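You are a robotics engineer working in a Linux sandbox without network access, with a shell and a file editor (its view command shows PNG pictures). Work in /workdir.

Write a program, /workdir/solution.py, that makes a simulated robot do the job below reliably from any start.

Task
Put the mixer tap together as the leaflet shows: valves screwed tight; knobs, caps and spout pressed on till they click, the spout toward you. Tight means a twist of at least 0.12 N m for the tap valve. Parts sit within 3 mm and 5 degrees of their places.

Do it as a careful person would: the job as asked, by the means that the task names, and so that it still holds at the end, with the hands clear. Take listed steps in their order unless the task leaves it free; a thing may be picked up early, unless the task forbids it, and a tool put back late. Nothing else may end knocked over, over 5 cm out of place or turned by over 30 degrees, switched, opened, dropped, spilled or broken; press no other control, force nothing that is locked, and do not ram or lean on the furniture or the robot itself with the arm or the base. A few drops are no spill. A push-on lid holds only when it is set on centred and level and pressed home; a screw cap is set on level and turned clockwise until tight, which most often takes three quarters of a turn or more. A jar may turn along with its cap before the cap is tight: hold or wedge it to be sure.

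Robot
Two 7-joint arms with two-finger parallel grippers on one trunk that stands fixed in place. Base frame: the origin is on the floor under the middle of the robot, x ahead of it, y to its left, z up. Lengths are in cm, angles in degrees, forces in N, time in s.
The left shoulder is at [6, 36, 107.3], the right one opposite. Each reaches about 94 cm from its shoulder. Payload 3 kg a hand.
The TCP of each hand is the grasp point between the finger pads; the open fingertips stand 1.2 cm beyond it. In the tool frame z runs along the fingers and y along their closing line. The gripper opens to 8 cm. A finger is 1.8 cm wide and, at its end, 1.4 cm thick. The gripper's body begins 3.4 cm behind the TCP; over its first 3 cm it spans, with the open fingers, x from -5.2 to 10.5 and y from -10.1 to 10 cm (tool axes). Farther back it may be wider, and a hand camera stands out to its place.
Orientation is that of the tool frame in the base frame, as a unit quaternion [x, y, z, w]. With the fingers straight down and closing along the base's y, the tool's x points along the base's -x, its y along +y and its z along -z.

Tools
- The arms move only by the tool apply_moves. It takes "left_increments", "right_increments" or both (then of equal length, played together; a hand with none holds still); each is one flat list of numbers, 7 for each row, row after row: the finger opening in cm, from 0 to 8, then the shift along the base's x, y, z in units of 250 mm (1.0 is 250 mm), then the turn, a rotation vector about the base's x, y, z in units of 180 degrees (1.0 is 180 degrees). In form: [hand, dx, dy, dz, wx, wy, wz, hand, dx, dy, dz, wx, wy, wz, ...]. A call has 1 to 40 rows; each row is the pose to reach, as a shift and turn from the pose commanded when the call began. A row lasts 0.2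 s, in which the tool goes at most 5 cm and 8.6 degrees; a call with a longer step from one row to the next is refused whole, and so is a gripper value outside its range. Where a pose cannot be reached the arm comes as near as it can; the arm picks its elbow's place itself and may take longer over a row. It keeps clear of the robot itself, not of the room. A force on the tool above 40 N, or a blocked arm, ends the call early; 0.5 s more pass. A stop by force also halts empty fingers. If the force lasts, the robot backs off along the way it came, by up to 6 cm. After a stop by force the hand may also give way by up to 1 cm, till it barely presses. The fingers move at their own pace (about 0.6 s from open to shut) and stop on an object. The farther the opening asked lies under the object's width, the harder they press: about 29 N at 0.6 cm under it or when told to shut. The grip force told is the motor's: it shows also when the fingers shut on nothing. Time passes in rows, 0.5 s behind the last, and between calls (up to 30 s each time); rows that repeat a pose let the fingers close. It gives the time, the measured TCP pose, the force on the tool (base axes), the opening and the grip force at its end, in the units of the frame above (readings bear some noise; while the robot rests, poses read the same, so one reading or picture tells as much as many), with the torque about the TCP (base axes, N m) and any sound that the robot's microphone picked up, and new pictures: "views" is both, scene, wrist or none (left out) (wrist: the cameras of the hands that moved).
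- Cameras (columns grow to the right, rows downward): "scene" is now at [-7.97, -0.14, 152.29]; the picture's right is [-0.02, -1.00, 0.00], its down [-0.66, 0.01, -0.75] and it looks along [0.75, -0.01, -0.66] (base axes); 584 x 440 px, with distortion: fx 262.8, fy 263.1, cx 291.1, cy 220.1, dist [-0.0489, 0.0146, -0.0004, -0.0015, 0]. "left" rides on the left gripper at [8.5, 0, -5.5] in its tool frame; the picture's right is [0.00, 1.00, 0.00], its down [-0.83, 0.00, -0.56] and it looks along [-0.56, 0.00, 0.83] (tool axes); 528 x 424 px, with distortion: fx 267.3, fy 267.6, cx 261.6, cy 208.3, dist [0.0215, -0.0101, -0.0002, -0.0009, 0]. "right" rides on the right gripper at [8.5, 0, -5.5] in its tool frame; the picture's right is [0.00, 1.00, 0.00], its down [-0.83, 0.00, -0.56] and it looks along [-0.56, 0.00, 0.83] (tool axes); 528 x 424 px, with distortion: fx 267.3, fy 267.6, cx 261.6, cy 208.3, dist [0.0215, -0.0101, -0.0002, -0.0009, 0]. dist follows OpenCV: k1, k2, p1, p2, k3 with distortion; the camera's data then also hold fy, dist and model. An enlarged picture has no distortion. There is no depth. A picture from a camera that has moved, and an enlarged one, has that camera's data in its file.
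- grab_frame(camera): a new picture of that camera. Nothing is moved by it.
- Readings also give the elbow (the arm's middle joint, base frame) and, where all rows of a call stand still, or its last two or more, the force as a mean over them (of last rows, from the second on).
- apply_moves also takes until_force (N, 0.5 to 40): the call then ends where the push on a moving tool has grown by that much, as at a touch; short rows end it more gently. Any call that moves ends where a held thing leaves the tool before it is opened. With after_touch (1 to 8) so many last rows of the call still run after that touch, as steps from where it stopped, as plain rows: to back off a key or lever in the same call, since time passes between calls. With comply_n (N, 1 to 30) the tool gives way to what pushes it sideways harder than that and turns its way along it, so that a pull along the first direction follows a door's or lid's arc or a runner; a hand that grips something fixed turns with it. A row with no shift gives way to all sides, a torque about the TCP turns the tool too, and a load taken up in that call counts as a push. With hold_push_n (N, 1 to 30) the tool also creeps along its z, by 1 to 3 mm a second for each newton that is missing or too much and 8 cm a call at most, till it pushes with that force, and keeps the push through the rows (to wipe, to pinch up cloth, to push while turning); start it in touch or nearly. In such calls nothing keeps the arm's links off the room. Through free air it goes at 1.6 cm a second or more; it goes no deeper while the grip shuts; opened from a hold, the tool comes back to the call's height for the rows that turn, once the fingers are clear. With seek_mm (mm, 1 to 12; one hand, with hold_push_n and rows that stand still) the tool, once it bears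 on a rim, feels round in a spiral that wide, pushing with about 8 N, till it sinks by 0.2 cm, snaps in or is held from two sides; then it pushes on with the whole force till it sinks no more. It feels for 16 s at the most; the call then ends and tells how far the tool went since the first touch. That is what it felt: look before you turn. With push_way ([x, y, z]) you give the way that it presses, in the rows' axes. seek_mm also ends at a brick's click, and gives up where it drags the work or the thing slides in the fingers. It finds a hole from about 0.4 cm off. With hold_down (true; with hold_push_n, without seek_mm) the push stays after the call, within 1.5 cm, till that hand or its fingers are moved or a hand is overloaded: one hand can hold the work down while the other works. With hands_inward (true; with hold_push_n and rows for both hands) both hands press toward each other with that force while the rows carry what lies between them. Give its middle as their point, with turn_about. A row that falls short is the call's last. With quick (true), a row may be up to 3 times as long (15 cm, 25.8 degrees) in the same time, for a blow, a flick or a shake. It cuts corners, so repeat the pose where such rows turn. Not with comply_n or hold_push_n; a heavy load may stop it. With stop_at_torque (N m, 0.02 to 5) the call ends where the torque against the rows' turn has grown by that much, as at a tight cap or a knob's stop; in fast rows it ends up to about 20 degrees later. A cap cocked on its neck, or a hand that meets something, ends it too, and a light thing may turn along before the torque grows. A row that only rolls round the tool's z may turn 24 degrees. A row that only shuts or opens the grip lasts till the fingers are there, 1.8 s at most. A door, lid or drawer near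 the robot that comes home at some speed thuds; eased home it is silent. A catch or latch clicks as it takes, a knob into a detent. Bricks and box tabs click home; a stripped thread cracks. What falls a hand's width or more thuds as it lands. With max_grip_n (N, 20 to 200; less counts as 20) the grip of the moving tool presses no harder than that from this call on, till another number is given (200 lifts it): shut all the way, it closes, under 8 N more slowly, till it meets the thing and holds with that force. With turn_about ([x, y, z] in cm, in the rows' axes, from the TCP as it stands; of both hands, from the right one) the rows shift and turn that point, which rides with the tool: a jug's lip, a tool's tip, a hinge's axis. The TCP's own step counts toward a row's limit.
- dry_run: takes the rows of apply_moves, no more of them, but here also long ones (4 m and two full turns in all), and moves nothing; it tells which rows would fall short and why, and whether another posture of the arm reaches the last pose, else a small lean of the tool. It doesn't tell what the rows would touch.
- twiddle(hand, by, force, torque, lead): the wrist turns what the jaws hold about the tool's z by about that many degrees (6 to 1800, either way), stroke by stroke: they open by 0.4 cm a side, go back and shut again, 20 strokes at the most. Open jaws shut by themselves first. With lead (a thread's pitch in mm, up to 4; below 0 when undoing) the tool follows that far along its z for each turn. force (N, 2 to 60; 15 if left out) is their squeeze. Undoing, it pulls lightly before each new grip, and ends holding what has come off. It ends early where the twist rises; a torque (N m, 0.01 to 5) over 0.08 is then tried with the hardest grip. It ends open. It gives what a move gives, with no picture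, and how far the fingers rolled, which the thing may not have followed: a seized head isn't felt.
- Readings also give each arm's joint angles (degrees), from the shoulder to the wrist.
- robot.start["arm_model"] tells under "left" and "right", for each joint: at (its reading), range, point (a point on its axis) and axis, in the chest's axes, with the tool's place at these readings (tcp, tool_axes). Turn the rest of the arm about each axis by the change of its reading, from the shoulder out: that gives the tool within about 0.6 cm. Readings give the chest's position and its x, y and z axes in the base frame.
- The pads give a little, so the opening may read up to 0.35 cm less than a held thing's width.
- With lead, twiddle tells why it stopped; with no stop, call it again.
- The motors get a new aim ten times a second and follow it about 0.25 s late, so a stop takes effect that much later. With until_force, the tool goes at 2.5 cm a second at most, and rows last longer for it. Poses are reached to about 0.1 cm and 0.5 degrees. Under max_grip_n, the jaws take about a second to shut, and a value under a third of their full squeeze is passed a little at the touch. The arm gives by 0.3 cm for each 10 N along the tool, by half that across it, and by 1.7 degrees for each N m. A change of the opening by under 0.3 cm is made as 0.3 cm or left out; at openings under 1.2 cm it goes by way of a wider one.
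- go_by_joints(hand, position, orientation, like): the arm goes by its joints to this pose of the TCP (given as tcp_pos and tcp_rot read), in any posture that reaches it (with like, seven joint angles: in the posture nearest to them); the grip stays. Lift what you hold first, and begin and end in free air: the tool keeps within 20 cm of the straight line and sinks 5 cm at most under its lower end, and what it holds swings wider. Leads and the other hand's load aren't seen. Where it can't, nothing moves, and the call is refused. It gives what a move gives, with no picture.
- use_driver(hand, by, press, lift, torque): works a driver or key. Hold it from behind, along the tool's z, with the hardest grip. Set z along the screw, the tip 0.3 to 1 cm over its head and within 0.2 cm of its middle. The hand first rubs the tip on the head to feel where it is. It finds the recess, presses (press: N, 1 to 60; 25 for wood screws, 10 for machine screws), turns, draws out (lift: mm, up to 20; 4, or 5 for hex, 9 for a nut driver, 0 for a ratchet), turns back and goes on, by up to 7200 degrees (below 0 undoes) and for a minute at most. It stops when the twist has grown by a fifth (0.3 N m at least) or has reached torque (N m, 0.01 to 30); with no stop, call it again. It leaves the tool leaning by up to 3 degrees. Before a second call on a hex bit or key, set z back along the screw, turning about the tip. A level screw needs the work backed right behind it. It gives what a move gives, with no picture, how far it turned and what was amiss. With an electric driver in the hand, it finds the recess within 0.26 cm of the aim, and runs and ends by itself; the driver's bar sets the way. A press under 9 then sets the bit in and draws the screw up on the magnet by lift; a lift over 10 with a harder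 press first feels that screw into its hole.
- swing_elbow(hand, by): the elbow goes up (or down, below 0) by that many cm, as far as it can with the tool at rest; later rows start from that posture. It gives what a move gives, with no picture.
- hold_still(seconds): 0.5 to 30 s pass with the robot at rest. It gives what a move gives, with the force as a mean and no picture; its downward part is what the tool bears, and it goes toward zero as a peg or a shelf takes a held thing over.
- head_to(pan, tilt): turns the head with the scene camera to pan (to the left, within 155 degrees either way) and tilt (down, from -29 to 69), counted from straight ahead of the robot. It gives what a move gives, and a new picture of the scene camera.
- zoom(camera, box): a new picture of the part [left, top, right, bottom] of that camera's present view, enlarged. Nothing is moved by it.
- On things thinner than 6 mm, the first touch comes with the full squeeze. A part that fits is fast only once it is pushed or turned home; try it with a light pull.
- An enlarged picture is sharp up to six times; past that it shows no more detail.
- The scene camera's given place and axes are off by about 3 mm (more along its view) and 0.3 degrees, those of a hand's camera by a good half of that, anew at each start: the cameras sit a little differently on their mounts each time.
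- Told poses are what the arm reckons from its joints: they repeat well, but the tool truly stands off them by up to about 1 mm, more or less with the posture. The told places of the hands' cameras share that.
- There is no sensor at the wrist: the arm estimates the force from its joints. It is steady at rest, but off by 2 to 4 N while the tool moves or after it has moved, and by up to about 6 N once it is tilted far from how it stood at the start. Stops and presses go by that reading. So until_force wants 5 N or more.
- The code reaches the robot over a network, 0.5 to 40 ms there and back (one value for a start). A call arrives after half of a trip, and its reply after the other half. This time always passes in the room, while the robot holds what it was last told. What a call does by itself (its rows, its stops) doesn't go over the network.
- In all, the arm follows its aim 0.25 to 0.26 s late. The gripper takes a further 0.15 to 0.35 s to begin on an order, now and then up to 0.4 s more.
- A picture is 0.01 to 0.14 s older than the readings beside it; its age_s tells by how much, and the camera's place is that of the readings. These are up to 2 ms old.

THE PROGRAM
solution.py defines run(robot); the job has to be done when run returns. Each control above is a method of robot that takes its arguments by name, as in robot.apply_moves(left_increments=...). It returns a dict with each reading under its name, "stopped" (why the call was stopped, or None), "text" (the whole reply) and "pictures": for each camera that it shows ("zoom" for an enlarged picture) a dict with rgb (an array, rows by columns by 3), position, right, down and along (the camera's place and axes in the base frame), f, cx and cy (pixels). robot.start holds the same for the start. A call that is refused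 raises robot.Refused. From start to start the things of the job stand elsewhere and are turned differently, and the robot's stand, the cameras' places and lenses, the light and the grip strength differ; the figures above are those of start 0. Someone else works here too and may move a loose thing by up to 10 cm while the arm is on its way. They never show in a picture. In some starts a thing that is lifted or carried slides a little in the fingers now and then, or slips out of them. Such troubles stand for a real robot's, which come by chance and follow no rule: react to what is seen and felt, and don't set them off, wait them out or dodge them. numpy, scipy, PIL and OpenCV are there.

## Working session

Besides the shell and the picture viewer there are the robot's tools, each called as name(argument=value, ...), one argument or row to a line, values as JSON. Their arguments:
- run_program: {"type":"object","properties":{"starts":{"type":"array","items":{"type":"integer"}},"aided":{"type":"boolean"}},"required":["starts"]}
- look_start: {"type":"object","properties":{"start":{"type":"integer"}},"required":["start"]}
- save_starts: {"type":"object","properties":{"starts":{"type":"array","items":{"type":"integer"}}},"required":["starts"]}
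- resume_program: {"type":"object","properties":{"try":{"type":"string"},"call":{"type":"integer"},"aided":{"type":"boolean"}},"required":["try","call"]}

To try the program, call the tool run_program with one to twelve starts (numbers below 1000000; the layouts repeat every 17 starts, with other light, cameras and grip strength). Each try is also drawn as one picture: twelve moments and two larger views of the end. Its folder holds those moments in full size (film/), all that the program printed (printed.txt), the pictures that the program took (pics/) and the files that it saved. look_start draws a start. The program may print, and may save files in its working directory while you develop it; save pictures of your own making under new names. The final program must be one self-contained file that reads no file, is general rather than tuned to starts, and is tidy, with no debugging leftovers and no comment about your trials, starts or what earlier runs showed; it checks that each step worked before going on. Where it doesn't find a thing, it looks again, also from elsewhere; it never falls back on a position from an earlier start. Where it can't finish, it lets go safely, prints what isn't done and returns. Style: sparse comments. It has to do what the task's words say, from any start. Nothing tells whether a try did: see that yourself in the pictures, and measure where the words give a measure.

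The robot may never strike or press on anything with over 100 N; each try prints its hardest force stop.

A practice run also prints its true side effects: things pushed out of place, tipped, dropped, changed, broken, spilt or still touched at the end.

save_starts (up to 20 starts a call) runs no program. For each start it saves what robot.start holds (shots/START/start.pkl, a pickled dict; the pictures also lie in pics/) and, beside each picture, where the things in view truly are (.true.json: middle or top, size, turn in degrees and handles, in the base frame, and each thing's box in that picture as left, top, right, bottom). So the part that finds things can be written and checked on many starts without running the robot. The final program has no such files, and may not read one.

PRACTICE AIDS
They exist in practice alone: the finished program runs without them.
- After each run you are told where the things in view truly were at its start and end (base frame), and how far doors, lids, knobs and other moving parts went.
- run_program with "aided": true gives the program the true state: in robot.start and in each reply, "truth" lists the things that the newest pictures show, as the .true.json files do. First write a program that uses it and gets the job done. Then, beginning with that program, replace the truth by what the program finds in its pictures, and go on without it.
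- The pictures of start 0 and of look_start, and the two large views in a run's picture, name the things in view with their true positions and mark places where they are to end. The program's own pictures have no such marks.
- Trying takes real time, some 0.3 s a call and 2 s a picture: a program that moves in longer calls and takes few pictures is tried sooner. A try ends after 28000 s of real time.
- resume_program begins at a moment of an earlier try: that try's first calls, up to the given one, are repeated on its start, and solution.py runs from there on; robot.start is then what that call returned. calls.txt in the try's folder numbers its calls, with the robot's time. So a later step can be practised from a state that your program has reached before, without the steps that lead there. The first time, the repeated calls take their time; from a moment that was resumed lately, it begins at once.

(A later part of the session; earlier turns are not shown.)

run_program(
  starts=[1],
  aided=true,
)

```text
start 1: the program ran to its end; ended at 873 s after 319 calls; force stops 0; side effects: none; picture: runs/026_start1/film.png
truly, at the start (base frame, cm): valve seal middle [42.0, 0.1, 76.4], turned 130.0 degrees; valve seal middle [45.2, -3.8, 76.4], turned 130.0 degrees; spout ring middle [48.4, -7.6, 76.4], turned 130.0 degrees; spout collar middle [75.6, 37.1, 74.6], turned 81.0 degrees; flow insert middle [59.5, 28.4, 74.8], turned -46.0 degrees; washer jumper middle [48.4, 20.5, 75.4], turned 71.0 degrees; valve shroud middle [81.1, 21.7, 76.1], turned 27.0 degrees; washer jumper middle [45.9, 13.3, 75.4], turned 34.0 degrees; valve shroud middle [62.9, 4.8, 76.1], turned -102.0 degrees; tap valve middle [72.3, 13.2, 75.1], turned 175.0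 degrees; tap knob middle [84.4, 30.6, 75.5], turned -158.0 degrees; red index cap middle [81.2, 43.6, 74.8], turned 61.0 degrees; tap valve middle [57.8, 34.7, 75.1], turned 139.0 degrees; tap knob middle [76.2, 51.5, 75.5], turned -109.0 degrees; blue index cap middle [36.2, 7.2, 74.8], turned 101.0 degrees; swan-neck spout middle [54.4, -14.7, 83.1], turned 40.0 degrees
truly, at the end (base frame, cm): valve seal middle [59.0, 15.1, 81.6], turned 175.0 degrees; spout collar middle [64.4, 20.5, 80.2], turned -69.0 degrees; flow insert middle [64.4, 20.5, 80.6], turned -32.0 degrees; washer jumper middle [58.9, 15.2, 81.6], turned 101.0 degrees; valve shroud middle [69.8, 25.9, 81.7], turned -4.0 degrees; washer jumper middle [69.7, 25.9, 81.6], turned 94.0 degrees; valve shroud middle [58.9, 15.2, 81.7], turned -73.0 degrees; tap valve middle [59.0, 15.1, 83.3], turned -164.0 degrees; tap knob middle [84.4, 30.6, 75.5], turned -158.0 degrees; red index cap middle [81.2, 43.6, 74.8], turned 61.0 degrees; tap valve middle [69.7, 25.9, 83.3], turned -146.0 degrees; tap knob middle [76.2, 51.5, 75.5], turned -109.0 degrees; blue index cap middle [36.2, 7.2, 74.8], turned 101.0 degrees; swan-neck spout middle [54.4, -14.7, 83.1], turned 40.0 degrees; leaflet middle [70.8, -58.1, 87.3], turned 45.0 degrees
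0.07] tilt 0
181 down [-0.021 -0.005  0.01 ] [2. 2.] [ 1.3  1.4 -1.1]
182 grip 3.98 4.07 29.2
183 onward fit 0.328
184 held valve shroud 3.98 [-0.007  0.     3.21 ] 0.594 [-0.017 -0.015  3.232] [ 0.001  0.006 -1.   ] 0.605 [-0.024 -0.016  3.239] [ 0.     0.006 -1.   ] TRUE d[-0.    0.03 -0.02] tilt 0
185 mark 0.655 [ 0.032 -0.015  0.01 ]
186 near [ 0.011 -0.103  4.795]
187 in [] [ 0.051  0.067 -1.565] -1.65 [ 0.5  0.4 -1.7] TRUE d[ 0.02  0.05 -0.05] tilt 0
188 after valve shroud 0.559 [ 0.046  0.067 -1.858] [0.    0.002 1.   ] TRUE d[ 0.02  0.04 -0.05] tilt 0
189 seated True True False
190 plan valve shroud 0.521 right 0.0 False t=808 real=762 cpu=214
191 sight valve shroud 0.698 [62.881  4.791 74.075] [-0.149 -0.029 -0.038] [-0.  0.  1.] TRUE d[ 0.02  0.01 -0.07] tilt 0
192 down [ 0.029 -0.001 -0.055] [2. 2.] [ 1.7 -1.   2. ]
193 grip 3.98 4.07 29.5
194 onward fit 0.353
195 held valve shroud 3.98 [0.031 0.    3.135] 0.598 [0.029 0.005 3.175] [ 0.003 -0.    -1.   ] 0.618 [0.014 0.004 3.189] [ 0.002 -0.    -1.   ] TRUE d[ 0.    0.05 -0.05] tilt 0
196 mark 0.606 [0.051 0.064 0.003]
197 near [ 0.037 -0.054  4.782]
198 in [] [ 0.017  0.006 -1.638] -1.65 [ 0.7 -0.3  1. ] TRUE d[-0.01 -0.06 -0.08] tilt 0
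199 after valve shroud 0.615 [-0.048  0.08  -1.857] [-0.003 -0.     1.   ] TRUE d[-0.04 -0.03 -0.06] tilt 0
200 seated True True False
201 plan tap knob 0.067 left 0.0 False t=843 real=787 cpu=217
202 travel ['left hand out of reach, approached as far as the arm can: row 18 (row 18: the arm is stretched; short by 2.9 cm and 2.0 degrees)'] [-1.737  2.314 28.817]
Trying again: the left hand didn't get there (None).
203 plan tap knob 0.067 left 0.0 False t=858 real=795 cpu=219
204 travel ['left hand out of reach, approached as far as the arm can: row 2 (row 2: the arm is stretched; short by 2.8 cm and 2.0 degrees)'] [-1.847  2.124 29.017]
Trying again: the left hand didn't get there (None).
205 plan tap knob 0.067 left 0.0 False t=862 real=798 cpu=220
206 travel ['left hand out of reach, approached as far as the arm can: row 2 (row 2: the arm is stretched; short by 2.7 cm and 2.0 degrees)'] [-1.967  1.944 29.467]
Trying again: the left hand didn't get there (None).
207 plan tap knob 0.067 left 0.0 False t=864 real=801 cpu=222
208 travel ['left hand out of reach, approached as far as the arm can: row 2 (row 2: the arm is stretched; short by 2.8 cm and 2.0 degrees)'] [-2.037  1.814 29.707]
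Trying again: the left hand didn't get there (None).
Stopped: too many tries.
```

```bash
cd /workdir && ls && wc -l src/*.py
```

```text
__pycache__
build.sh
dev.py
geo.py
lib0.py
mont.py
ov.py
ov.txt
pics
runs
sh.py
shots
solution.py
src
start0
sv
t1.py
t10.py
t11.py
t12.py
t13.py
t14.py
t15.py
t16.py
t17.py
t18.py
t2.py
t3.py
t4.py
t5.py
t6.py
t7.py
t8.py
t9.py
taps.pkl
tmp
x1.py
x2.py
x3.py
x4.py
x5.py
   47 src/00_head.py
   25 src/05_dev.py
  153 src/10_view.py
  207 src/20_solid.py
   45 src/22_fit.py
   93 src/25_parts.py
  111 src/27_find.py
  100 src/30_arm.py
  120 src/35_room.py
  207 src/40_hand.py
   96 src/50_grips.py
  142 src/60_bench.py
  168 src/70_plan.py
  138 src/75_scout.py
  373 src/80_job.py
 2025 total
```

```bash
cd /workdir && cat src/00_head.py src/05_dev.py src/10_view.py src/20_solid.py
```

```text
"""Assembles the mixer tap as its leaflet shows. Lengths in cm, angles in degrees."""
import functools
import itertools
import re
from collections import namedtuple

import cv2
import numpy as np
from scipy.spatial.transform import Rotation

X, Y, Z = np.eye(3)


def unit(v):
    return v / np.maximum(np.linalg.norm(v, axis=-1, keepdims=True), 1e-12)


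def norm(v):
    return float(np.linalg.norm(v))


def turn(axis, degrees):
    return cv2.Rodrigues(np.asarray(axis, float) * np.radians(degrees))[0]


def heading(degrees):
    return np.array([np.cos(np.radians(degrees)), np.sin(np.radians(degrees)), 0.0])


def bearing(v):
    return float(np.degrees(np.arctan2(v[1], v[0])))


def wrap(degrees):
    return (degrees + 180) % 360 - 180


def angle(a, b):
    return float(np.degrees(np.arccos(np.clip(unit(a) @ unit(b), -1, 1))))


def rotvec(matrix):
    return Rotation.from_matrix(matrix).as_rotvec(degrees=True)


def from_rotvec(degrees):
    return turn(degrees, 1)
import time as _time
np.set_printoptions(precision=3, suppress=True, linewidth=200)
_N = [0]
def note(*a, pics=()):
    _N[0] += 1
    print(_N[0], *[round(float(x), 3) if isinstance(x, (float, np.floating)) else x for x in a])
    ims = []
    for v, *sets in pics:
        im = np.ascontiguousarray(v.rgb.clip(0, 255).astype(np.uint8))
        for pts, col in zip(sets, ((0, 255, 255), (255, 0, 255), (0, 255, 0))):
            for u in v.project(pts):
                if abs(u).max() < 5000: cv2.circle(im, (int(u[0] * 8), int(u[1] * 8)), 4, col, -1, cv2.LINE_AA, 3)
        ims.append(cv2.copyMakeBorder(im[:900], 0, max(0, 425 - im.shape[0]), 0, 0, 0))
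    if ims:
        cv2.imwrite(f"n{_N[0]:03d}_{str(a[0]).replace(' ', '_')}.jpg", np.hstack(ims)[..., ::-1], [1, 88])
def drawn(views, shape, pose):
    return [(v, pose.apply(outline(v, shape, pose, 0.12)[0])) for v in views]
def brief(r):
    return [l[:170] for l in r['text'].split('\n') if not any(l.startswith(k) for k in ('left_','right_','chest','head','time_s','truth','left joints','right joints'))]
def tru(hand, kind, near):
    T = [t for t in hand.readings.get('truth') or [] if t['name'] == kind.name]
    if not T: return ''
    t = min(T, key=lambda t: norm(t['centre'] - near.p)); return f"TRUE d{(t['centre'] - near.apply(kind.middle)).round(2)} tilt {t['tilt']}"
_T0 = _time.time()
def hand_time(job): return f"t={job.hands[0].readings['time_s']:.0f} real={_time.time() - _T0:.0f} cpu={_time.process_time():.0f}"
# ---------------------------------------------------------------- pictures

# Colours as the shift of log(red / green) and log(blue / green) from the table's wood.
PAINTS = {"wood": (0, 0), "grey": (-0.19, 0.26), "red": (0.6, 0.16), "blue": (-0.42, 0.72),
          "green": (-0.52, -0.14), "brass": (0.06, -0.4)}


class View:
    """An undistorted picture with its camera and cached edge and colour maps."""

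    def __init__(self, pic):
        self.rgb = np.asarray(pic["rgb"], np.float32)
        self.pos = np.array(pic["position"], float)
        self.axes = np.array([pic["right"], pic["down"], pic["along"]], float)
        self.f = float(pic["f"])
        self.c = np.array([pic["cx"], pic["cy"]], float) - 0.5
        self.size = np.array(self.rgb.shape[1::-1])
        self.screens = []
        self.cache = {}

    def blocked(self, pts):
        """Which points lie behind one of the screens: (pose, shape) of things in the way."""
        hidden = np.zeros(len(pts), bool)
        for pose, shape in self.screens:
            hidden |= shape.hides(pose.local(pts), pose.local(self.pos))
        return hidden

    def project(self, pts):
        v = (pts - self.pos) @ self.axes.T
        return self.f * v[..., :2] / np.maximum(v[..., 2:], 1e-3) + self.c

    def on_level(self, px, z):
        d = (np.asarray(px, float) - self.c) / self.f @ self.axes[:2] + self.axes[2]
        return self.pos + d * ((z - self.pos[2]) / np.minimum(d[..., 2:], -1e-3))

    def scale(self, point):
        return self.f / max((point - self.pos) @ self.axes[2], 1e-3)

    def inside(self, px, margin=2):
        return np.all((px > margin) & (px < self.size - 1 - margin), axis=-1)

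    def log(self, blur):
        key = ("log", blur)
        if key not in self.cache:
            self.cache[key] = np.log(cv2.GaussianBlur(self.rgb, (0, 0), blur) + 14)
        return self.cache[key]

    def field(self, blur):
        """Edge direction as a doubled angle, with a strength that saturates at one."""
        key = ("field", blur)
        if key not in self.cache:
            img = self.log(blur)
            mean = img.mean(2, keepdims=True)
            img = mean + 2 * (img - mean)
            gx = cv2.Sobel(img, cv2.CV_32F, 1, 0, scale=blur / 8)
            gy = cv2.Sobel(img, cv2.CV_32F, 0, 1, scale=blur / 8)
            xx, yy, xy = (gx * gx).sum(2), (gy * gy).sum(2), (gx * gy).sum(2)
            total = xx + yy + 1e-9
            ridge = np.sqrt(total)
            peak = cv2.dilate(ridge, np.ones((2 * int(round(1.5 * blur)) + 1,) * 2, np.uint8))
            gain = (ridge / peak) ** 2 / (total + 0.04 ** 2)
            self.cache[key] = np.dstack([(xx - yy) * gain, 2 * xy * gain])
        return self.cache[key]

    def paint(self, colour):
        """A mask of the pixels that have this colour."""
        if colour not in self.cache:
            img = self.log(1.0)
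            tint, light = img[..., ::2] - img[..., 1:2], img.mean(2)
            woody = (np.abs(tint - [0.22, -0.31]) < [0.15, 0.17]).all(2)
            known = woody.mean() > 0.1
            tint = tint - (np.median(tint[woody], axis=0) if known else [0.22, -0.29])
            light = light - (np.median(light[woody]) if known else 4.8)
            nearest = np.argmin([((tint - p) ** 2).sum(2) for p in PAINTS.values()], axis=0)
            masks = {name: (nearest == i) & (self.rgb.max(2) > 0) for i, name in enumerate(PAINTS)}
            around = cv2.morphologyEx(light, cv2.MORPH_CLOSE, np.ones((41, 41), np.uint8))
            masks["black"] = (nearest <= 1) & (light < around - 0.35) & (light < -0.25)
            masks["white"] = masks["grey"] & ~masks["black"]
            self.cache.update({name: mask.astype(np.float32) for name, mask in masks.items()})
        return self.cache[colour]

    def painted(self, colour, pts):
        """The share of the points that show this colour."""
        return sample(self.paint(colour), self.project(pts)).mean(-1)

    def normals(self, pts, tangents):
        d = self.project(pts + 0.01 * tangents) - self.project(pts)
        return unit(np.stack([-d[..., 1], d[..., 0]], -1))

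    def support(self, pts, tangents, blur, shifts=np.zeros((1, 3))):
        """How well the picture shows an edge at each model point, from -1 to 1, for each shift."""
        n = self.normals(pts, tangents)
        e = sample(self.field(max(1, round(2 * blur) / 2)), self.project(pts + shifts[:, None]))
        return e[..., 0] * (n[..., 0] ** 2 - n[..., 1] ** 2) + e[..., 1] * 2 * n[..., 0] * n[..., 1]

    def snap(self, pts, tangents, reach):
        """The nearest strong edge across each model point: pixel, normal, weight."""
        px, n = self.project(pts), self.normals(pts, tangents)
        t = np.arange(-reach - 1, reach + 1.01, 0.5)
        along = np.stack([-n[:, 1], n[:, 0]], -1)
        line = px[:, None] + t[:, None] * n[:, None]
        img = self.cache.setdefault("root", np.sqrt(cv2.GaussianBlur(self.rgb, (0, 0), 0.8) + 14))
        prof = sum(sample(img, line + k * along[:, None]) for k in (-1.5, 0, 1.5)) / 3
        g = np.linalg.norm(prof[:, 2:] - prof[:, :-2], axis=2)
        t = t[1:-1]
        peak = (g[:, 1:-1] >= g[:, 2:]) & (g[:, 1:-1] > g[:, :-2])
        k = np.argmax(g[:, 1:-1] * peak * np.exp(-(t[1:-1] / reach) ** 2), axis=1) + 1
        i = np.arange(len(px))
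        a, b, c = g[i, k - 1], g[i, k], g[i, k + 1]
        offset = t[k] + 0.25 * np.clip((a - c) / np.minimum(a - 2 * b + c, -1e-9), -1, 1)
        weight = b ** 2 / (b ** 2 + 0.3 ** 2) * peak[i, k - 1] * self.inside(px, reach + 2)
        return px + offset[:, None] * n, n, weight


def panorama(tiles):
    """One picture from enlarged parts of the same view."""
    f = max(t["f"] for t in tiles)
    corners = np.array([(np.array([[0, 0], t["rgb"].shape[1::-1]]) - [t["cx"], t["cy"]]) * f / t["f"] for t in tiles])
    origin = np.floor(corners[:, 0].min(0))
    size = tuple(int(c) for c in corners[:, 1].max(0) - origin)
    rgb = np.zeros(size[::-1] + (3,), np.uint8)
    for tile, corner in zip(tiles, corners):
        k = f / tile["f"]
        warp = np.column_stack([k * np.eye(2), corner[0] - origin + (k - 1) / 2])
        cv2.warpAffine(np.ascontiguousarray(tile["rgb"], np.uint8), warp, size, rgb, borderMode=cv2.BORDER_TRANSPARENT)
    return View(dict(tiles[0], rgb=rgb, f=f, cx=-origin[0], cy=-origin[1]))


def sample(img, px):
    flat = np.asarray(px, np.float32).reshape(-1, 2)
    count = len(flat)
    flat = np.concatenate([flat, np.zeros((1000 - count % 1000, 2), np.float32)]).reshape(-1, 1000, 2)
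    out = cv2.remap(img, flat, None, cv2.INTER_LINEAR, borderMode=cv2.BORDER_CONSTANT)
    return out.reshape((-1,) + img.shape[2:])[:count].reshape(px.shape[:-1] + img.shape[2:])


def polish(items, x, slack, reach):
    """One robust least-squares step toward the edges. items: (view, x -> points and tangents)."""
    found = [view.snap(*model(x), reach) for view, model in items]
    weight = np.concatenate([f[2] for f in found])
    stiffness = np.maximum(np.asarray(slack, float), 1e-4) ** -2

    def misses(y):
        return np.concatenate([((view.project(model(y)[0]) - px) * n).sum(1)
                               for (view, model), (px, n, _) in zip(items, found)])

    r = misses(x)
    jac = np.stack([(misses(x + 1e-3 * e) - r) / 1e-3 for e in np.eye(len(x))], 1)
    step = np.zeros(len(x))
    for _ in range(5):
        w = 0.1 * weight / (1 + ((r + jac @ step) / (0.35 * reach)) ** 2)
        step = -np.linalg.solve(jac.T @ (jac * w[:, None]) + np.diag(stiffness), jac.T @ (w * r) + x * stiffness)
    return x + step
# ---------------------------------------------------------------- shapes

def frame(axis):
    """A rotation whose third column is the given axis."""
    z = unit(np.asarray(axis, float))
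    x = unit(np.cross(Y if abs(z[1]) < 0.9 else X, z))
    return np.column_stack([x, np.cross(z, x), z])


class Pose:
    """A place and an orientation; a @ b is b expressed outside of a."""

    def __init__(self, p, r=np.eye(3)):
        self.p, self.r = np.array(p, float), np.array(r, float)

    def __matmul__(self, other):
        return Pose(self.apply(other.p), self.r @ other.r)

    def __add__(self, shift):
        return Pose(self.p + shift, self.r)

    def apply(self, pts):
        return np.asarray(pts, float) @ self.r.T + self.p

    def local(self, pts):
        return (pts - self.p) @ self.r

    def inverse(self):
        return Pose(-self.p @ self.r, self.r.T)

    @property
    def axis(self):
        return self.r[:, 2]


def about(pose, point, rot):
    """The pose turned about a point."""
    return Pose(point + rot @ (pose.p - point), rot @ pose.r)


def segment(a, b, spacing):
    a, b = np.array(a, float), np.array(b, float)
    count = max(2, int(norm(b - a) / spacing))
    return a + np.outer((np.arange(count) + 0.5) / count, b - a), np.tile(unit(b - a), (count, 1))


def joined(pieces):
    return tuple(np.concatenate(column) for column in zip(*pieces))


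class Solid:
    """A turned shape from its closed (radius, height) profile; a third entry marks a soft corner."""
    CELL = 0.01

    def __init__(self, *profile):
        self.profile = np.array([p[:2] for p in profile], float)
        self.sharp = np.array([len(p) == 2 and p[0] > 0 for p in profile])
        self.radius, self.top = self.profile.max(0)
        self.foot = self.profile[:, 1].min()
        cells = np.round((self.profile - [0, self.foot]) / self.CELL).astype(np.int32) + [0, 4]
        mask = np.zeros(cells.max(0)[::-1] + 5, np.uint8)
        cv2.fillPoly(mask, [cells], 1)
        self.mask = cv2.erode(mask, np.ones((3, 3), np.uint8)).astype(bool)

    def contains(self, pts):
        r = np.hypot(pts[..., 0], pts[..., 1]) / self.CELL + 0.5
        h = (pts[..., 2] - self.foot) / self.CELL + 4.5
        rows, cols = self.mask.shape
        return self.mask[np.clip(h, 0, rows - 1).astype(int), np.clip(r, 0, cols - 1).astype(int)]

    def hides(self, pts, eye):
        steps = np.concatenate([np.arange(0.03, 0.5, 0.03), np.arange(0.5, 7, 0.08)])
        return self.contains(pts[:, None] + steps[:, None] * unit(eye - pts)[:, None]).any(1)

    def lines(self, eye, spacing):
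        """Creases and silhouettes as pieces of (points, tangents)."""
        pieces = []
        for i, (r, h) in enumerate(self.profile):
            if self.sharp[i]:
                a = np.linspace(0, 2 * np.pi, max(10, int(2 * np.pi * r / spacing)), endpoint=False)
                c, s = np.cos(a), np.sin(a)
                pieces.append((np.stack([r * c, r * s, h + 0 * a], 1), np.stack([-s, c, 0 * a], 1)))
            j = (i + 1) % len(self.profile)
            r2, h2 = self.profile[j]
            if h2 - h > 0.25 and r > 0 and (self.sharp[i] or self.sharp[j]):
                cos = (r + (r2 - r) / (h2 - h) * (eye[2] - h)) / max(np.hypot(*eye[:2]), 1e-6)
                for side in (-1, 1) if abs(cos) < 0.97 else ():
                    out = heading(bearing(eye) + side * np.degrees(np.arccos(cos)))
                    pieces.append(segment(r * out + h * Z, r2 * out + h2 * Z, spacing))
        return pieces

    def edges(self, eye, spacing):
        """Edge points that show from the eye, with their tangents, in the shape's own axes."""
        pts, tangents = joined(self.lines(eye, spacing))
        shown = ~self.hides(pts, eye)
        return pts[shown], tangents[shown]

    def skin(self):
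        """Points all over the surface."""
        ring = np.vstack([segment([*a, 0], [*b, 0], 0.25)[0]
                          for a, b in zip(self.profile, np.roll(self.profile, 1, 0))] +
                         [np.pad(self.profile, ((0, 0), (0, 1)))])
        return np.vstack([np.outer(ring[:, 0], heading(a)) + np.outer(ring[:, 1], Z) for a in range(0, 360, 10)])


class Nut(Solid):
    """A turned shape with a hexagonal stretch whose flats face along y."""

    def __init__(self, flats, low, high, *profile):
        super().__init__(*profile)
        self.flats, self.span = flats, (low, high)

    def contains(self, pts):
        across = np.abs(pts @ np.array([heading(a) for a in (30, 90, 150)]).T).max(-1)
        between = (pts[..., 2] > self.span[0]) & (pts[..., 2] < self.span[1] - 0.01)
        return super().contains(pts) | (between & (across < self.flats / 2 - 0.01))

    def skin(self):
        corner, (low, high) = self.flats / np.sqrt(3), self.span
        return np.vstack([super().skin(), Solid((0, low), (corner, low), (corner, high), (0, high)).skin()])

    def lines(self, eye, spacing):
        corners = [self.flats / np.sqrt(3) * heading(a) for a in range(0, 420, 60)]
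        low, high = (h * Z for h in self.span)
        pieces = super().lines(eye, spacing)
        for a, b in zip(corners, corners[1:]):
            pieces += [segment(a + low, a + high, spacing), segment(a + high, b + high, spacing)]
        return pieces


class SwanNeck(Solid):
    """A turned foot with a tube that rises from it and arches over toward x."""

    def __init__(self, bore, rise, bend, outlet, *profile):
        super().__init__(*profile)
        self.tube, self.rise, self.bend = bore, rise, bend
        a = np.radians(np.arange(0, 181, 3))
        arch = (np.stack([bend - bend * np.cos(a), 0 * a, rise + bend * np.sin(a)], 1),
                np.stack([np.sin(a), 0 * a, np.cos(a)], 1))
        self.spine = joined([segment(self.top * Z, rise * Z, 0.25), arch,
                             segment([2 * bend, 0, rise], [2 * bend, 0, outlet], 0.25)])

    def lines(self, eye, spacing):
        pts, tangents = self.spine
        side = self.tube * unit(np.cross(tangents, eye - pts))
        return super().lines(eye, spacing) + [(pts + side, tangents), (pts - side, tangents)]

    def hides(self, pts, eye):
        ray, to = unit(eye - pts), self.spine[0] - pts[:, None]
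        along = np.maximum((to * ray[:, None]).sum(2), 0)
        gap = np.linalg.norm(to - along[..., None] * ray[:, None], axis=2).min(1)
        return super().hides(pts, eye) | (gap < 0.9 * self.tube)

    def skin(self):
        pts, tangents = self.spine
        return np.vstack([super().skin()] + [pts + 1.1 * self.tube * (c * Y + s * np.cross(tangents, Y))
                                             for c, s, _ in map(heading, range(0, 360, 20))])


class Squashed:
    """A soft shape pressed together along its y."""

    def __init__(self, shape, share):
        self.shape, self.scale = shape, np.array([1, share, 1])
        self.radius, self.top = shape.radius, shape.top

    def edges(self, eye, spacing):
        pts, tangents = self.shape.edges(eye / self.scale, spacing)
        return pts * self.scale, unit(tangents * self.scale)

    def hides(self, pts, eye):
        return self.shape.hides(pts / self.scale, eye / self.scale)


class Blocks:
    """Boxes given by their low and high corners."""

    def __init__(self, boxes):
        self.boxes = np.array(boxes, float)

    def edges(self, eye, spacing):
        return np.zeros((0, 3)), np.zeros((0, 3))

    def hides(self, pts, eye):
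        ray = (eye - pts)[:, None, None] + 1e-9
        crossings = np.sort((self.boxes - pts[:, None, None]) / ray, axis=2)
        enter, leave = crossings[:, :, 0].max(2), crossings[:, :, 1].min(2)
        return ((enter < leave) & (leave > 0) & (enter < 1)).any(1)


class Group:
    """Shapes fixed to each other, each with its offset."""

    def __init__(self, *members):
        self.members = [(np.array(offset, float), shape) for offset, shape in members]

    def edges(self, eye, spacing):
        pieces = []
        for offset, shape in self.members:
            pts, tangents = shape.edges(eye - offset, spacing)
            pieces.append((pts + offset, tangents))
        pts, tangents = joined(pieces)
        shown = ~self.hides(pts, eye)
        return pts[shown], tangents[shown]

    def hides(self, pts, eye):
        return np.any([shape.hides(pts - offset, eye - offset) for offset, shape in self.members], axis=0)
```

```bash
cd /workdir && cat src/40_hand.py src/30_arm.py
```

```text
# ---------------------------------------------------------------- hands

DOWN = np.diag([-1.0, 1.0, -1.0])
CAMERA = Pose([8.5, 0, -5.5], unit(np.array([[0, 1, 0], [-0.827, 0, -0.562], [-0.562, 0, 0.827]])).T)


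class Trouble(Exception):
    """A step didn't work out."""


def pad_edges(opening):
    """The edges of the finger pads that the hand's camera sees."""
    pieces = []
    for side in (-1, 1):
        for a, b in (((0.87, 0.93, -0.5), (0.87, 0.93, 0.6)), ((0.87, 1.405, -0.5), (0.87, 1.405, 0.6)),
                     ((-0.87, 0.1, -0.59), (-0.87, 0.7, -0.59)), ((0.87, 0.1, -0.583), (0.87, 0.8, -0.583)),
                     ((0.75, 0.1, 1.02), (0.75, 1.1, 1.02))):
            pieces.append(segment(*((np.array([a, b]) + opening / 2 * Y) * [1, side, 1]), 0.07))
    return joined(pieces)


def zoom_box(pic, camera, point, half):
    """The part of a camera's plain picture that spans half cm around the point."""
    rows, cols = pic["rgb"].shape[:2]
    v = camera.local(point)
    depth = max(v[2], 1.0)
    size = np.clip(pic["f"] * half / depth / rows, 1 / 12, 0.5) * np.array([cols, rows])
    middle = np.clip(pic["f"] * v[:2] / depth + [pic["cx"], pic["cy"]], size, [cols, rows] - size)
    return [float(c) for c in np.concatenate([middle - size, middle + size])]


class Hand:
    def __init__(self, robot, readings, name):
        self.robot, self.readings, self.name = robot, readings, name
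        self.arm = Arm(robot.start, name)
        self.lens = robot.start["pictures"][name]
        self.mount = CAMERA
        self.grip = min(8.0, self.opening)
        self.load = None
        self.clicked = False

    def reading(self, key):
        return np.array(self.readings[f"{self.name}_{key}"], float)

    @property
    def pose(self):
        return Pose(self.reading("tcp_pos"), Rotation.from_quat(self.reading("tcp_rot")).as_matrix())

    @property
    def opening(self):
        return float(self.reading("opening"))

    def call(self, control, **arguments):
        reply = getattr(self.robot, control)(**arguments)
        self.readings.update(reply)
        self.clicked |= bool(re.search(r"heard:.*(snap|click)", reply["text"]))
        return reply

    def play(self, poses, **options):
        """Runs through the poses, one to a row."""
        while True:
            start, rows = self.pose, []
            for pose in poses[:40]:
                w = rotvec(pose.r @ start.r.T)
                if norm(w) > 150:
                    break
                rows.append([self.grip, *((pose.p - start.p) / 25), *(w / 180)])
            poses = poses[len(rows):]
            reply = self.call("apply_moves", **{f"{self.name}_increments": [float(v) for r in rows for v in r]},
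                              **options)
            if reply["stopped"] or not poses:
                return reply

    def line(self, goal, step=4.0, hold=1, **options):
        start = self.pose
        w = rotvec(goal.r @ start.r.T)
        count = int(max(1, np.ceil(norm(goal.p - start.p) / step), np.ceil(norm(w) / 7)))
        shares = np.minimum(np.arange(1, count + hold + 1) / count, 1)
        return self.play([Pose(start.p + s * (goal.p - start.p), from_rotvec(s * w) @ start.r) for s in shares],
                         **options)

    def jaws(self, opening, **options):
        self.grip = float(np.clip(opening, 0, 8))
        return self.call("apply_moves", **{f"{self.name}_increments": [self.grip, 0, 0, 0, 0, 0, 0] * 3}, **options)

    def shut(self, width):
        """Closes gently down to a width, then with the whole grip."""
        openings = np.arange(self.opening - 0.5, width, -0.5)
        if len(openings) > 2:
            rows = [v for opening in openings for v in (float(opening), 0, 0, 0, 0, 0, 0)]
            self.call("apply_moves", **{f"{self.name}_increments": rows})
        self.jaws(0)
        self.jaws(0)

    def descend(self, goal, force, step=2.0):
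        """Goes straight down on the goal, unless it meets something."""
        drop = self.pose.p[2] - goal.p[2]
        heights = np.linspace(drop, 0, int(np.ceil(max(drop, 0.01) / step)) + 1)[1:]
        return self.play([goal + h * Z for h in (*heights, 0)], until_force=force)

    def route(self, goal, posture, level):
        """Poses that rise to a level, sweep round the shoulder and come down on the goal."""
        start, shoulder = self.pose, self.arm.shoulder
        roll = self.arm.roll_between(self.reading("joint angles"), posture)
        lean = rotvec(swing(start.axis, goal.axis))
        roll += wrap(twist(start.r, goal.r) - roll)
        ends = np.array([[bearing(p - shoulder), norm((p - shoulder)[:2])] for p in (start.p, goal.p)])
        length = np.hypot(np.radians(np.ptp(ends[:, 0])) * ends[:, 1].max(), np.ptp(ends[:, 1]))
        count = int(np.ceil(max(1, length / 4, np.hypot(roll, norm(lean)) / 7.5)))
        sweep = []
        for s in np.arange(count + 1) / count:
            way, radius = ends[0] + s * (ends[1] - ends[0])
            sweep.append(Pose([*(shoulder + radius * heading(way))[:2], level],
                              from_rotvec(s * lean) @ start.r @ turn(Z, s * roll)))
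        rise, fall = ([end + (level - end.p[2]) * s * Z
                       for s in np.linspace(0, 1, int(np.ceil(abs(level - end.p[2]) / 3.5)), endpoint=False)]
                      for end in (start, goal))
        return rise[1:], sweep, fall[::-1]

    def skin(self):
        skin = Gripper(max(self.opening, self.grip)).skin()
        return skin if self.load is None else np.vstack([skin, self.load.held.apply(self.load.kind.skin[::3])])

    def rate(self, poses, opening, relief, hover=6.0, arm_only=False):
        """The cost of each tool pose in room, strain and turning; infinite out of reach."""
        pos, rot = np.array([p.p for p in poses]), np.array([p.r for p in poses])
        cost = np.full(len(poses), np.inf)
        near = np.flatnonzero(self.arm.overreach(pos, rot) < 0.5)
        if len(near):
            q, reached = self.arm.solve(pos[near], rot[near])
            near, q = near[reached], q[reached]
        if len(near):
            high, reached = self.arm.solve(pos[near] + hover * Z, rot[near], q)
            near, q, high = near[reached], q[reached], high[reached]
        if len(near):
            spare = np.minimum(np.minimum(q, high) - self.arm.low, self.arm.high - np.maximum(q, high))
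            strain = (np.maximum(0, 1 - spare / 14) ** 2) @ [4, 4, 4, 3, 4, 4, 6] + (q[:, 2] / 30) ** 2
            turning = np.abs(q[:, 6] - self.reading("joint angles")[6]) / 300
            room = self.arm.room(q, relief)
            if not arm_only:
                room = np.minimum(room, relief.room(pos[near], rot[near], Gripper(opening).skin()))
            cost[near] = strain + turning + cramp(room)
        return cost

    def travel(self, goal, relief):
        """Goes to the goal by the lowest way that clears the relief."""
        posture, reached = self.arm.solve(goal.p[None], goal.r[None])
        if not reached[0]:
            raise Trouble(f"out of the {self.name} arm's reach")
        skin, best = self.skin(), None
        for lift in (0, 2, 4, 7, 10, 14, 19, 25):
            rise, sweep, fall = self.route(goal, posture[0], max(goal.p[2], self.pose.p[2]) + lift)
            pos, rot = np.array([s.p for s in sweep]), np.array([s.r for s in sweep])
            halfway = (pos[1:] + pos[:-1]) / 2
            room = relief.room(np.vstack([pos[1:-1], halfway]), np.vstack([rot[1:-1], rot[1:]]), skin).min()
            if room > 0 and len(sweep) > 3:
                q = self.arm.solve(pos, rot, np.linspace(self.reading("joint angles"), posture[0], len(pos)))[0]
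                room = min(room, self.arm.room(q[1:-1], relief).min())
            if best is None or room > best[0]:
                best = room, rise + sweep + fall + [goal, goal]
            if room >= (1.5 if len(sweep) > 2 else 0.5):
                break
        if best[0] <= 0:
            raise Trouble(f"no free way for the {self.name} hand")
        reply = self.play(best[1])
        if reply["stopped"] or norm(self.pose.p - goal.p) > 1 or norm(rotvec(self.pose.r @ goal.r.T)) > 3:
            note("travel", brief(reply), self.pose.p - goal.p)
            raise Trouble(f"the {self.name} hand didn't get there ({reply['stopped']})")

    def press(self, forces):
        """Pushes straight down, harder and harder, until a part clicks."""
        for force in forces:
            if not self.clicked:
                reply = self.line(self.pose, hold=11, hold_push_n=force, push_way=[0, 0, -1], comply_n=4)
                note("press", force, brief(reply), self.pose.p, self.reading("wrist_force"))
        return self.clicked

    def look(self, point, half):
        tool = self.pose
        camera = tool @ self.mount
        reply = self.robot.zoom(camera=self.name, box=zoom_box(self.lens, camera, point, half))
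        view = View(reply["pictures"]["zoom"])
        view.pos, view.axes = camera.p, camera.r.T
        view.screens = [(tool, Gripper(self.opening))]
        return view

    def calibrate(self):
        """Finds how the camera sits on its mount from the pads, which it sees at two openings."""
        shots = []
        for opening, sides in ((7.0, (-1, 1)), (2.0, (0,))):
            self.jaws(opening)
            self.jaws(opening)
            for side in sides:
                view = self.look(self.pose.apply([0.1, side * (opening / 2 + 0.6), 0.15]), 1.5 if side else 2.2)
                view.pos, view.axes = CAMERA.p, CAMERA.r.T
                pts, tangents = pad_edges(self.opening)
                shown = view.inside(view.project(pts))
                shots.append((view, pts[shown], tangents[shown]))
        shifts = grid(0.6, 0.6, 0.6, step=0.04)
        votes = sum(view.support(pts[::3], tangents[::3], 5, shifts).sum(1) for view, pts, tangents in shots)
        x = np.concatenate([shifts[np.argmax(votes)], np.zeros(3)])
        items = [(view, lambda y, p=pts, t=tangents: (Pose(y[:3], from_rotvec(y[3:])).apply(p), t))
                 for view, pts, tangents in shots]
        for reach in (12, 8, 5, 3, 3, 2):
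            x = polish(items, x, [1, 1, 1, 0.2, 0.01, 0.2], reach)
        self.mount = Pose(x[:3], from_rotvec(x[3:])).inverse() @ CAMERA
        note("mount", self.name, x, pics=[(v, m(x)[0]) for v, m in items])
# ---------------------------------------------------------------- kinematics

def spin(axes, radians):
    """Rotation matrices about unit axes, for arrays of either."""
    k = np.cross(np.eye(3), np.asarray(axes, float)[..., None, :])
    a = np.asarray(radians, float)[..., None, None]
    return np.eye(3) + np.sin(a) * k + (1 - np.cos(a)) * (k @ k)


def swing(a, b):
    """The shortest rotation that takes direction a to direction b."""
    axis = np.cross(a, b)
    return turn(unit(axis) if norm(axis) > 1e-9 else frame(a)[:, 0], angle(a, b))


def twist(first, second):
    """The roll about the tool's z between two orientations."""
    return bearing((swing(first[:, 2], second[:, 2]) @ first).T @ second[:, 0])


class Arm:
    """Forward and inverse kinematics of one arm, for many poses at once."""

    def __init__(self, start, name):
        model = start["arm_model"][name]
        chest, origin = np.array(start["chest axes"], float), np.array(start["chest position"], float)
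        self.home = np.array(model["at"], float)
        self.points = origin + np.array(model["point"]) @ chest
        self.axes = unit(np.array(model["axis"]) @ chest)
        self.tcp = origin + np.array(model["tcp"]) @ chest
        self.tool = Rotation.from_matrix((np.array(model["tool_axes"]) @ chest).T).as_matrix()
        self.shoulder = self.points[1]
        self.low, self.high = (np.array(model["range"], float) + [5, -5]).T
        self.low[3] = 34

    def forward(self, q):
        steps = spin(self.axes, np.radians(q - self.home))
        rot, shift = np.tile(np.eye(3), (len(q), 1, 1)), np.zeros((len(q), 3))
        points, axes = [], []
        for i in range(7):
            points.append(rot @ self.points[i] + shift)
            axes.append(rot @ self.axes[i])
            rot = rot @ steps[:, i]
            shift = points[-1] - rot @ self.points[i]
        return rot @ self.tcp + shift, rot @ self.tool, np.stack(points, 1), np.stack(axes, 1)

    def guess(self, pos, rot):
        wrist = pos - 20 * rot[:, :, 2] - self.shoulder
        q = np.tile([0.0, 20, 0, 95, 0, 65, 0], (len(pos), 1))
        q[:, 0] = np.degrees(np.arctan2(wrist[:, 1], wrist[:, 0])) * self.axes[0, 2]
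        _, now, _, axes = self.forward(q)
        bent = spin(unit(np.cross(now[:, :, 2], rot[:, :, 2])),
                    np.arccos(np.clip((now[:, :, 2] * rot[:, :, 2]).sum(1), -1, 1))) @ now
        roll = np.degrees(np.arctan2((np.cross(bent[:, :, 0], rot[:, :, 0]) * rot[:, :, 2]).sum(1),
                                     (bent[:, :, 0] * rot[:, :, 0]).sum(1)))
        middle = (self.low[6] + self.high[6]) / 2
        q[:, 6] = middle + wrap(roll * np.sign((axes[:, 6] * now[:, :, 2]).sum(1)) - middle)
        return q

    def solve(self, pos, rot, q=None):
        """Joint angles for each pose, and whether the pose is reached."""
        q = np.clip(self.guess(pos, rot) if q is None else q, self.low, self.high)
        for i in range(36):
            now, tool, points, axes = self.forward(q)
            miss = np.hstack([(pos - now) / 30,
                              Rotation.from_matrix(rot @ tool.transpose(0, 2, 1)).as_rotvec()])
            jac = np.concatenate([np.cross(axes, now[:, None] - points) / 30, axes], 2)
            free = np.ones_like(q)
            rest = np.radians(q) * [0, 0, -0.3, 0, -0.05, 0, 0] * (i < 24)
            for _ in range(2):
                j = jac * free[..., None]
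                left = miss - np.einsum("nj,njk->nk", rest, j)
                gram = j.transpose(0, 2, 1) @ j + 1e-3 * np.eye(6)
                step = rest * free + (j @ np.linalg.solve(gram, left[..., None]))[..., 0]
                free = free * ~(((q <= self.low) & (step < 0)) | ((q >= self.high) & (step > 0)))
            step /= np.maximum(1, np.abs(step).max(1, keepdims=True) / 0.35)
            q = np.clip(q + np.degrees(step), self.low, self.high)
        return q, np.abs(miss).max(1) < 0.002

    def overreach(self, pos, rot):
        """By how much each pose lies beyond the stretched arm."""
        flange, axis = pos - 20.7 * rot[:, :, 2] - self.shoulder, rot[:, :, 2]
        along = (flange * axis).sum(1)
        return np.hypot(along, np.linalg.norm(flange - along[:, None] * axis, axis=1) - 8.8) - 71.6

    def links(self, q):
        """Points along the middle of the forearm and the wrist, for each posture."""
        tcp, tool, points, _ = self.forward(q)
        elbow, wrist, flange = points[:, 3], points[:, 5], tcp - 20.7 * tool[:, :, 2]
        return np.stack([flange, (flange + wrist) / 2] + [wrist + s * (elbow - wrist) for s in (0, 0.2, 0.4, 0.7)], 1)

    def room(self, q, relief):
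        bowl = 6.5 * unit(np.vstack([-Z, circle(1, 6) - Z, circle(1, 6)]))
        return relief.gap((self.links(q)[:, :, None] + bowl).reshape(len(q), -1, 3))

    def roll_between(self, q0, q1):
        """The tool's roll, with its winding, on the way from one posture to another."""
        tools = self.forward(np.linspace(q0, q1, 9))[1]
        summed = sum(twist(a, b) for a, b in zip(tools, tools[1:]))
        return summed + wrap(twist(tools[0], tools[-1]) - summed)
```

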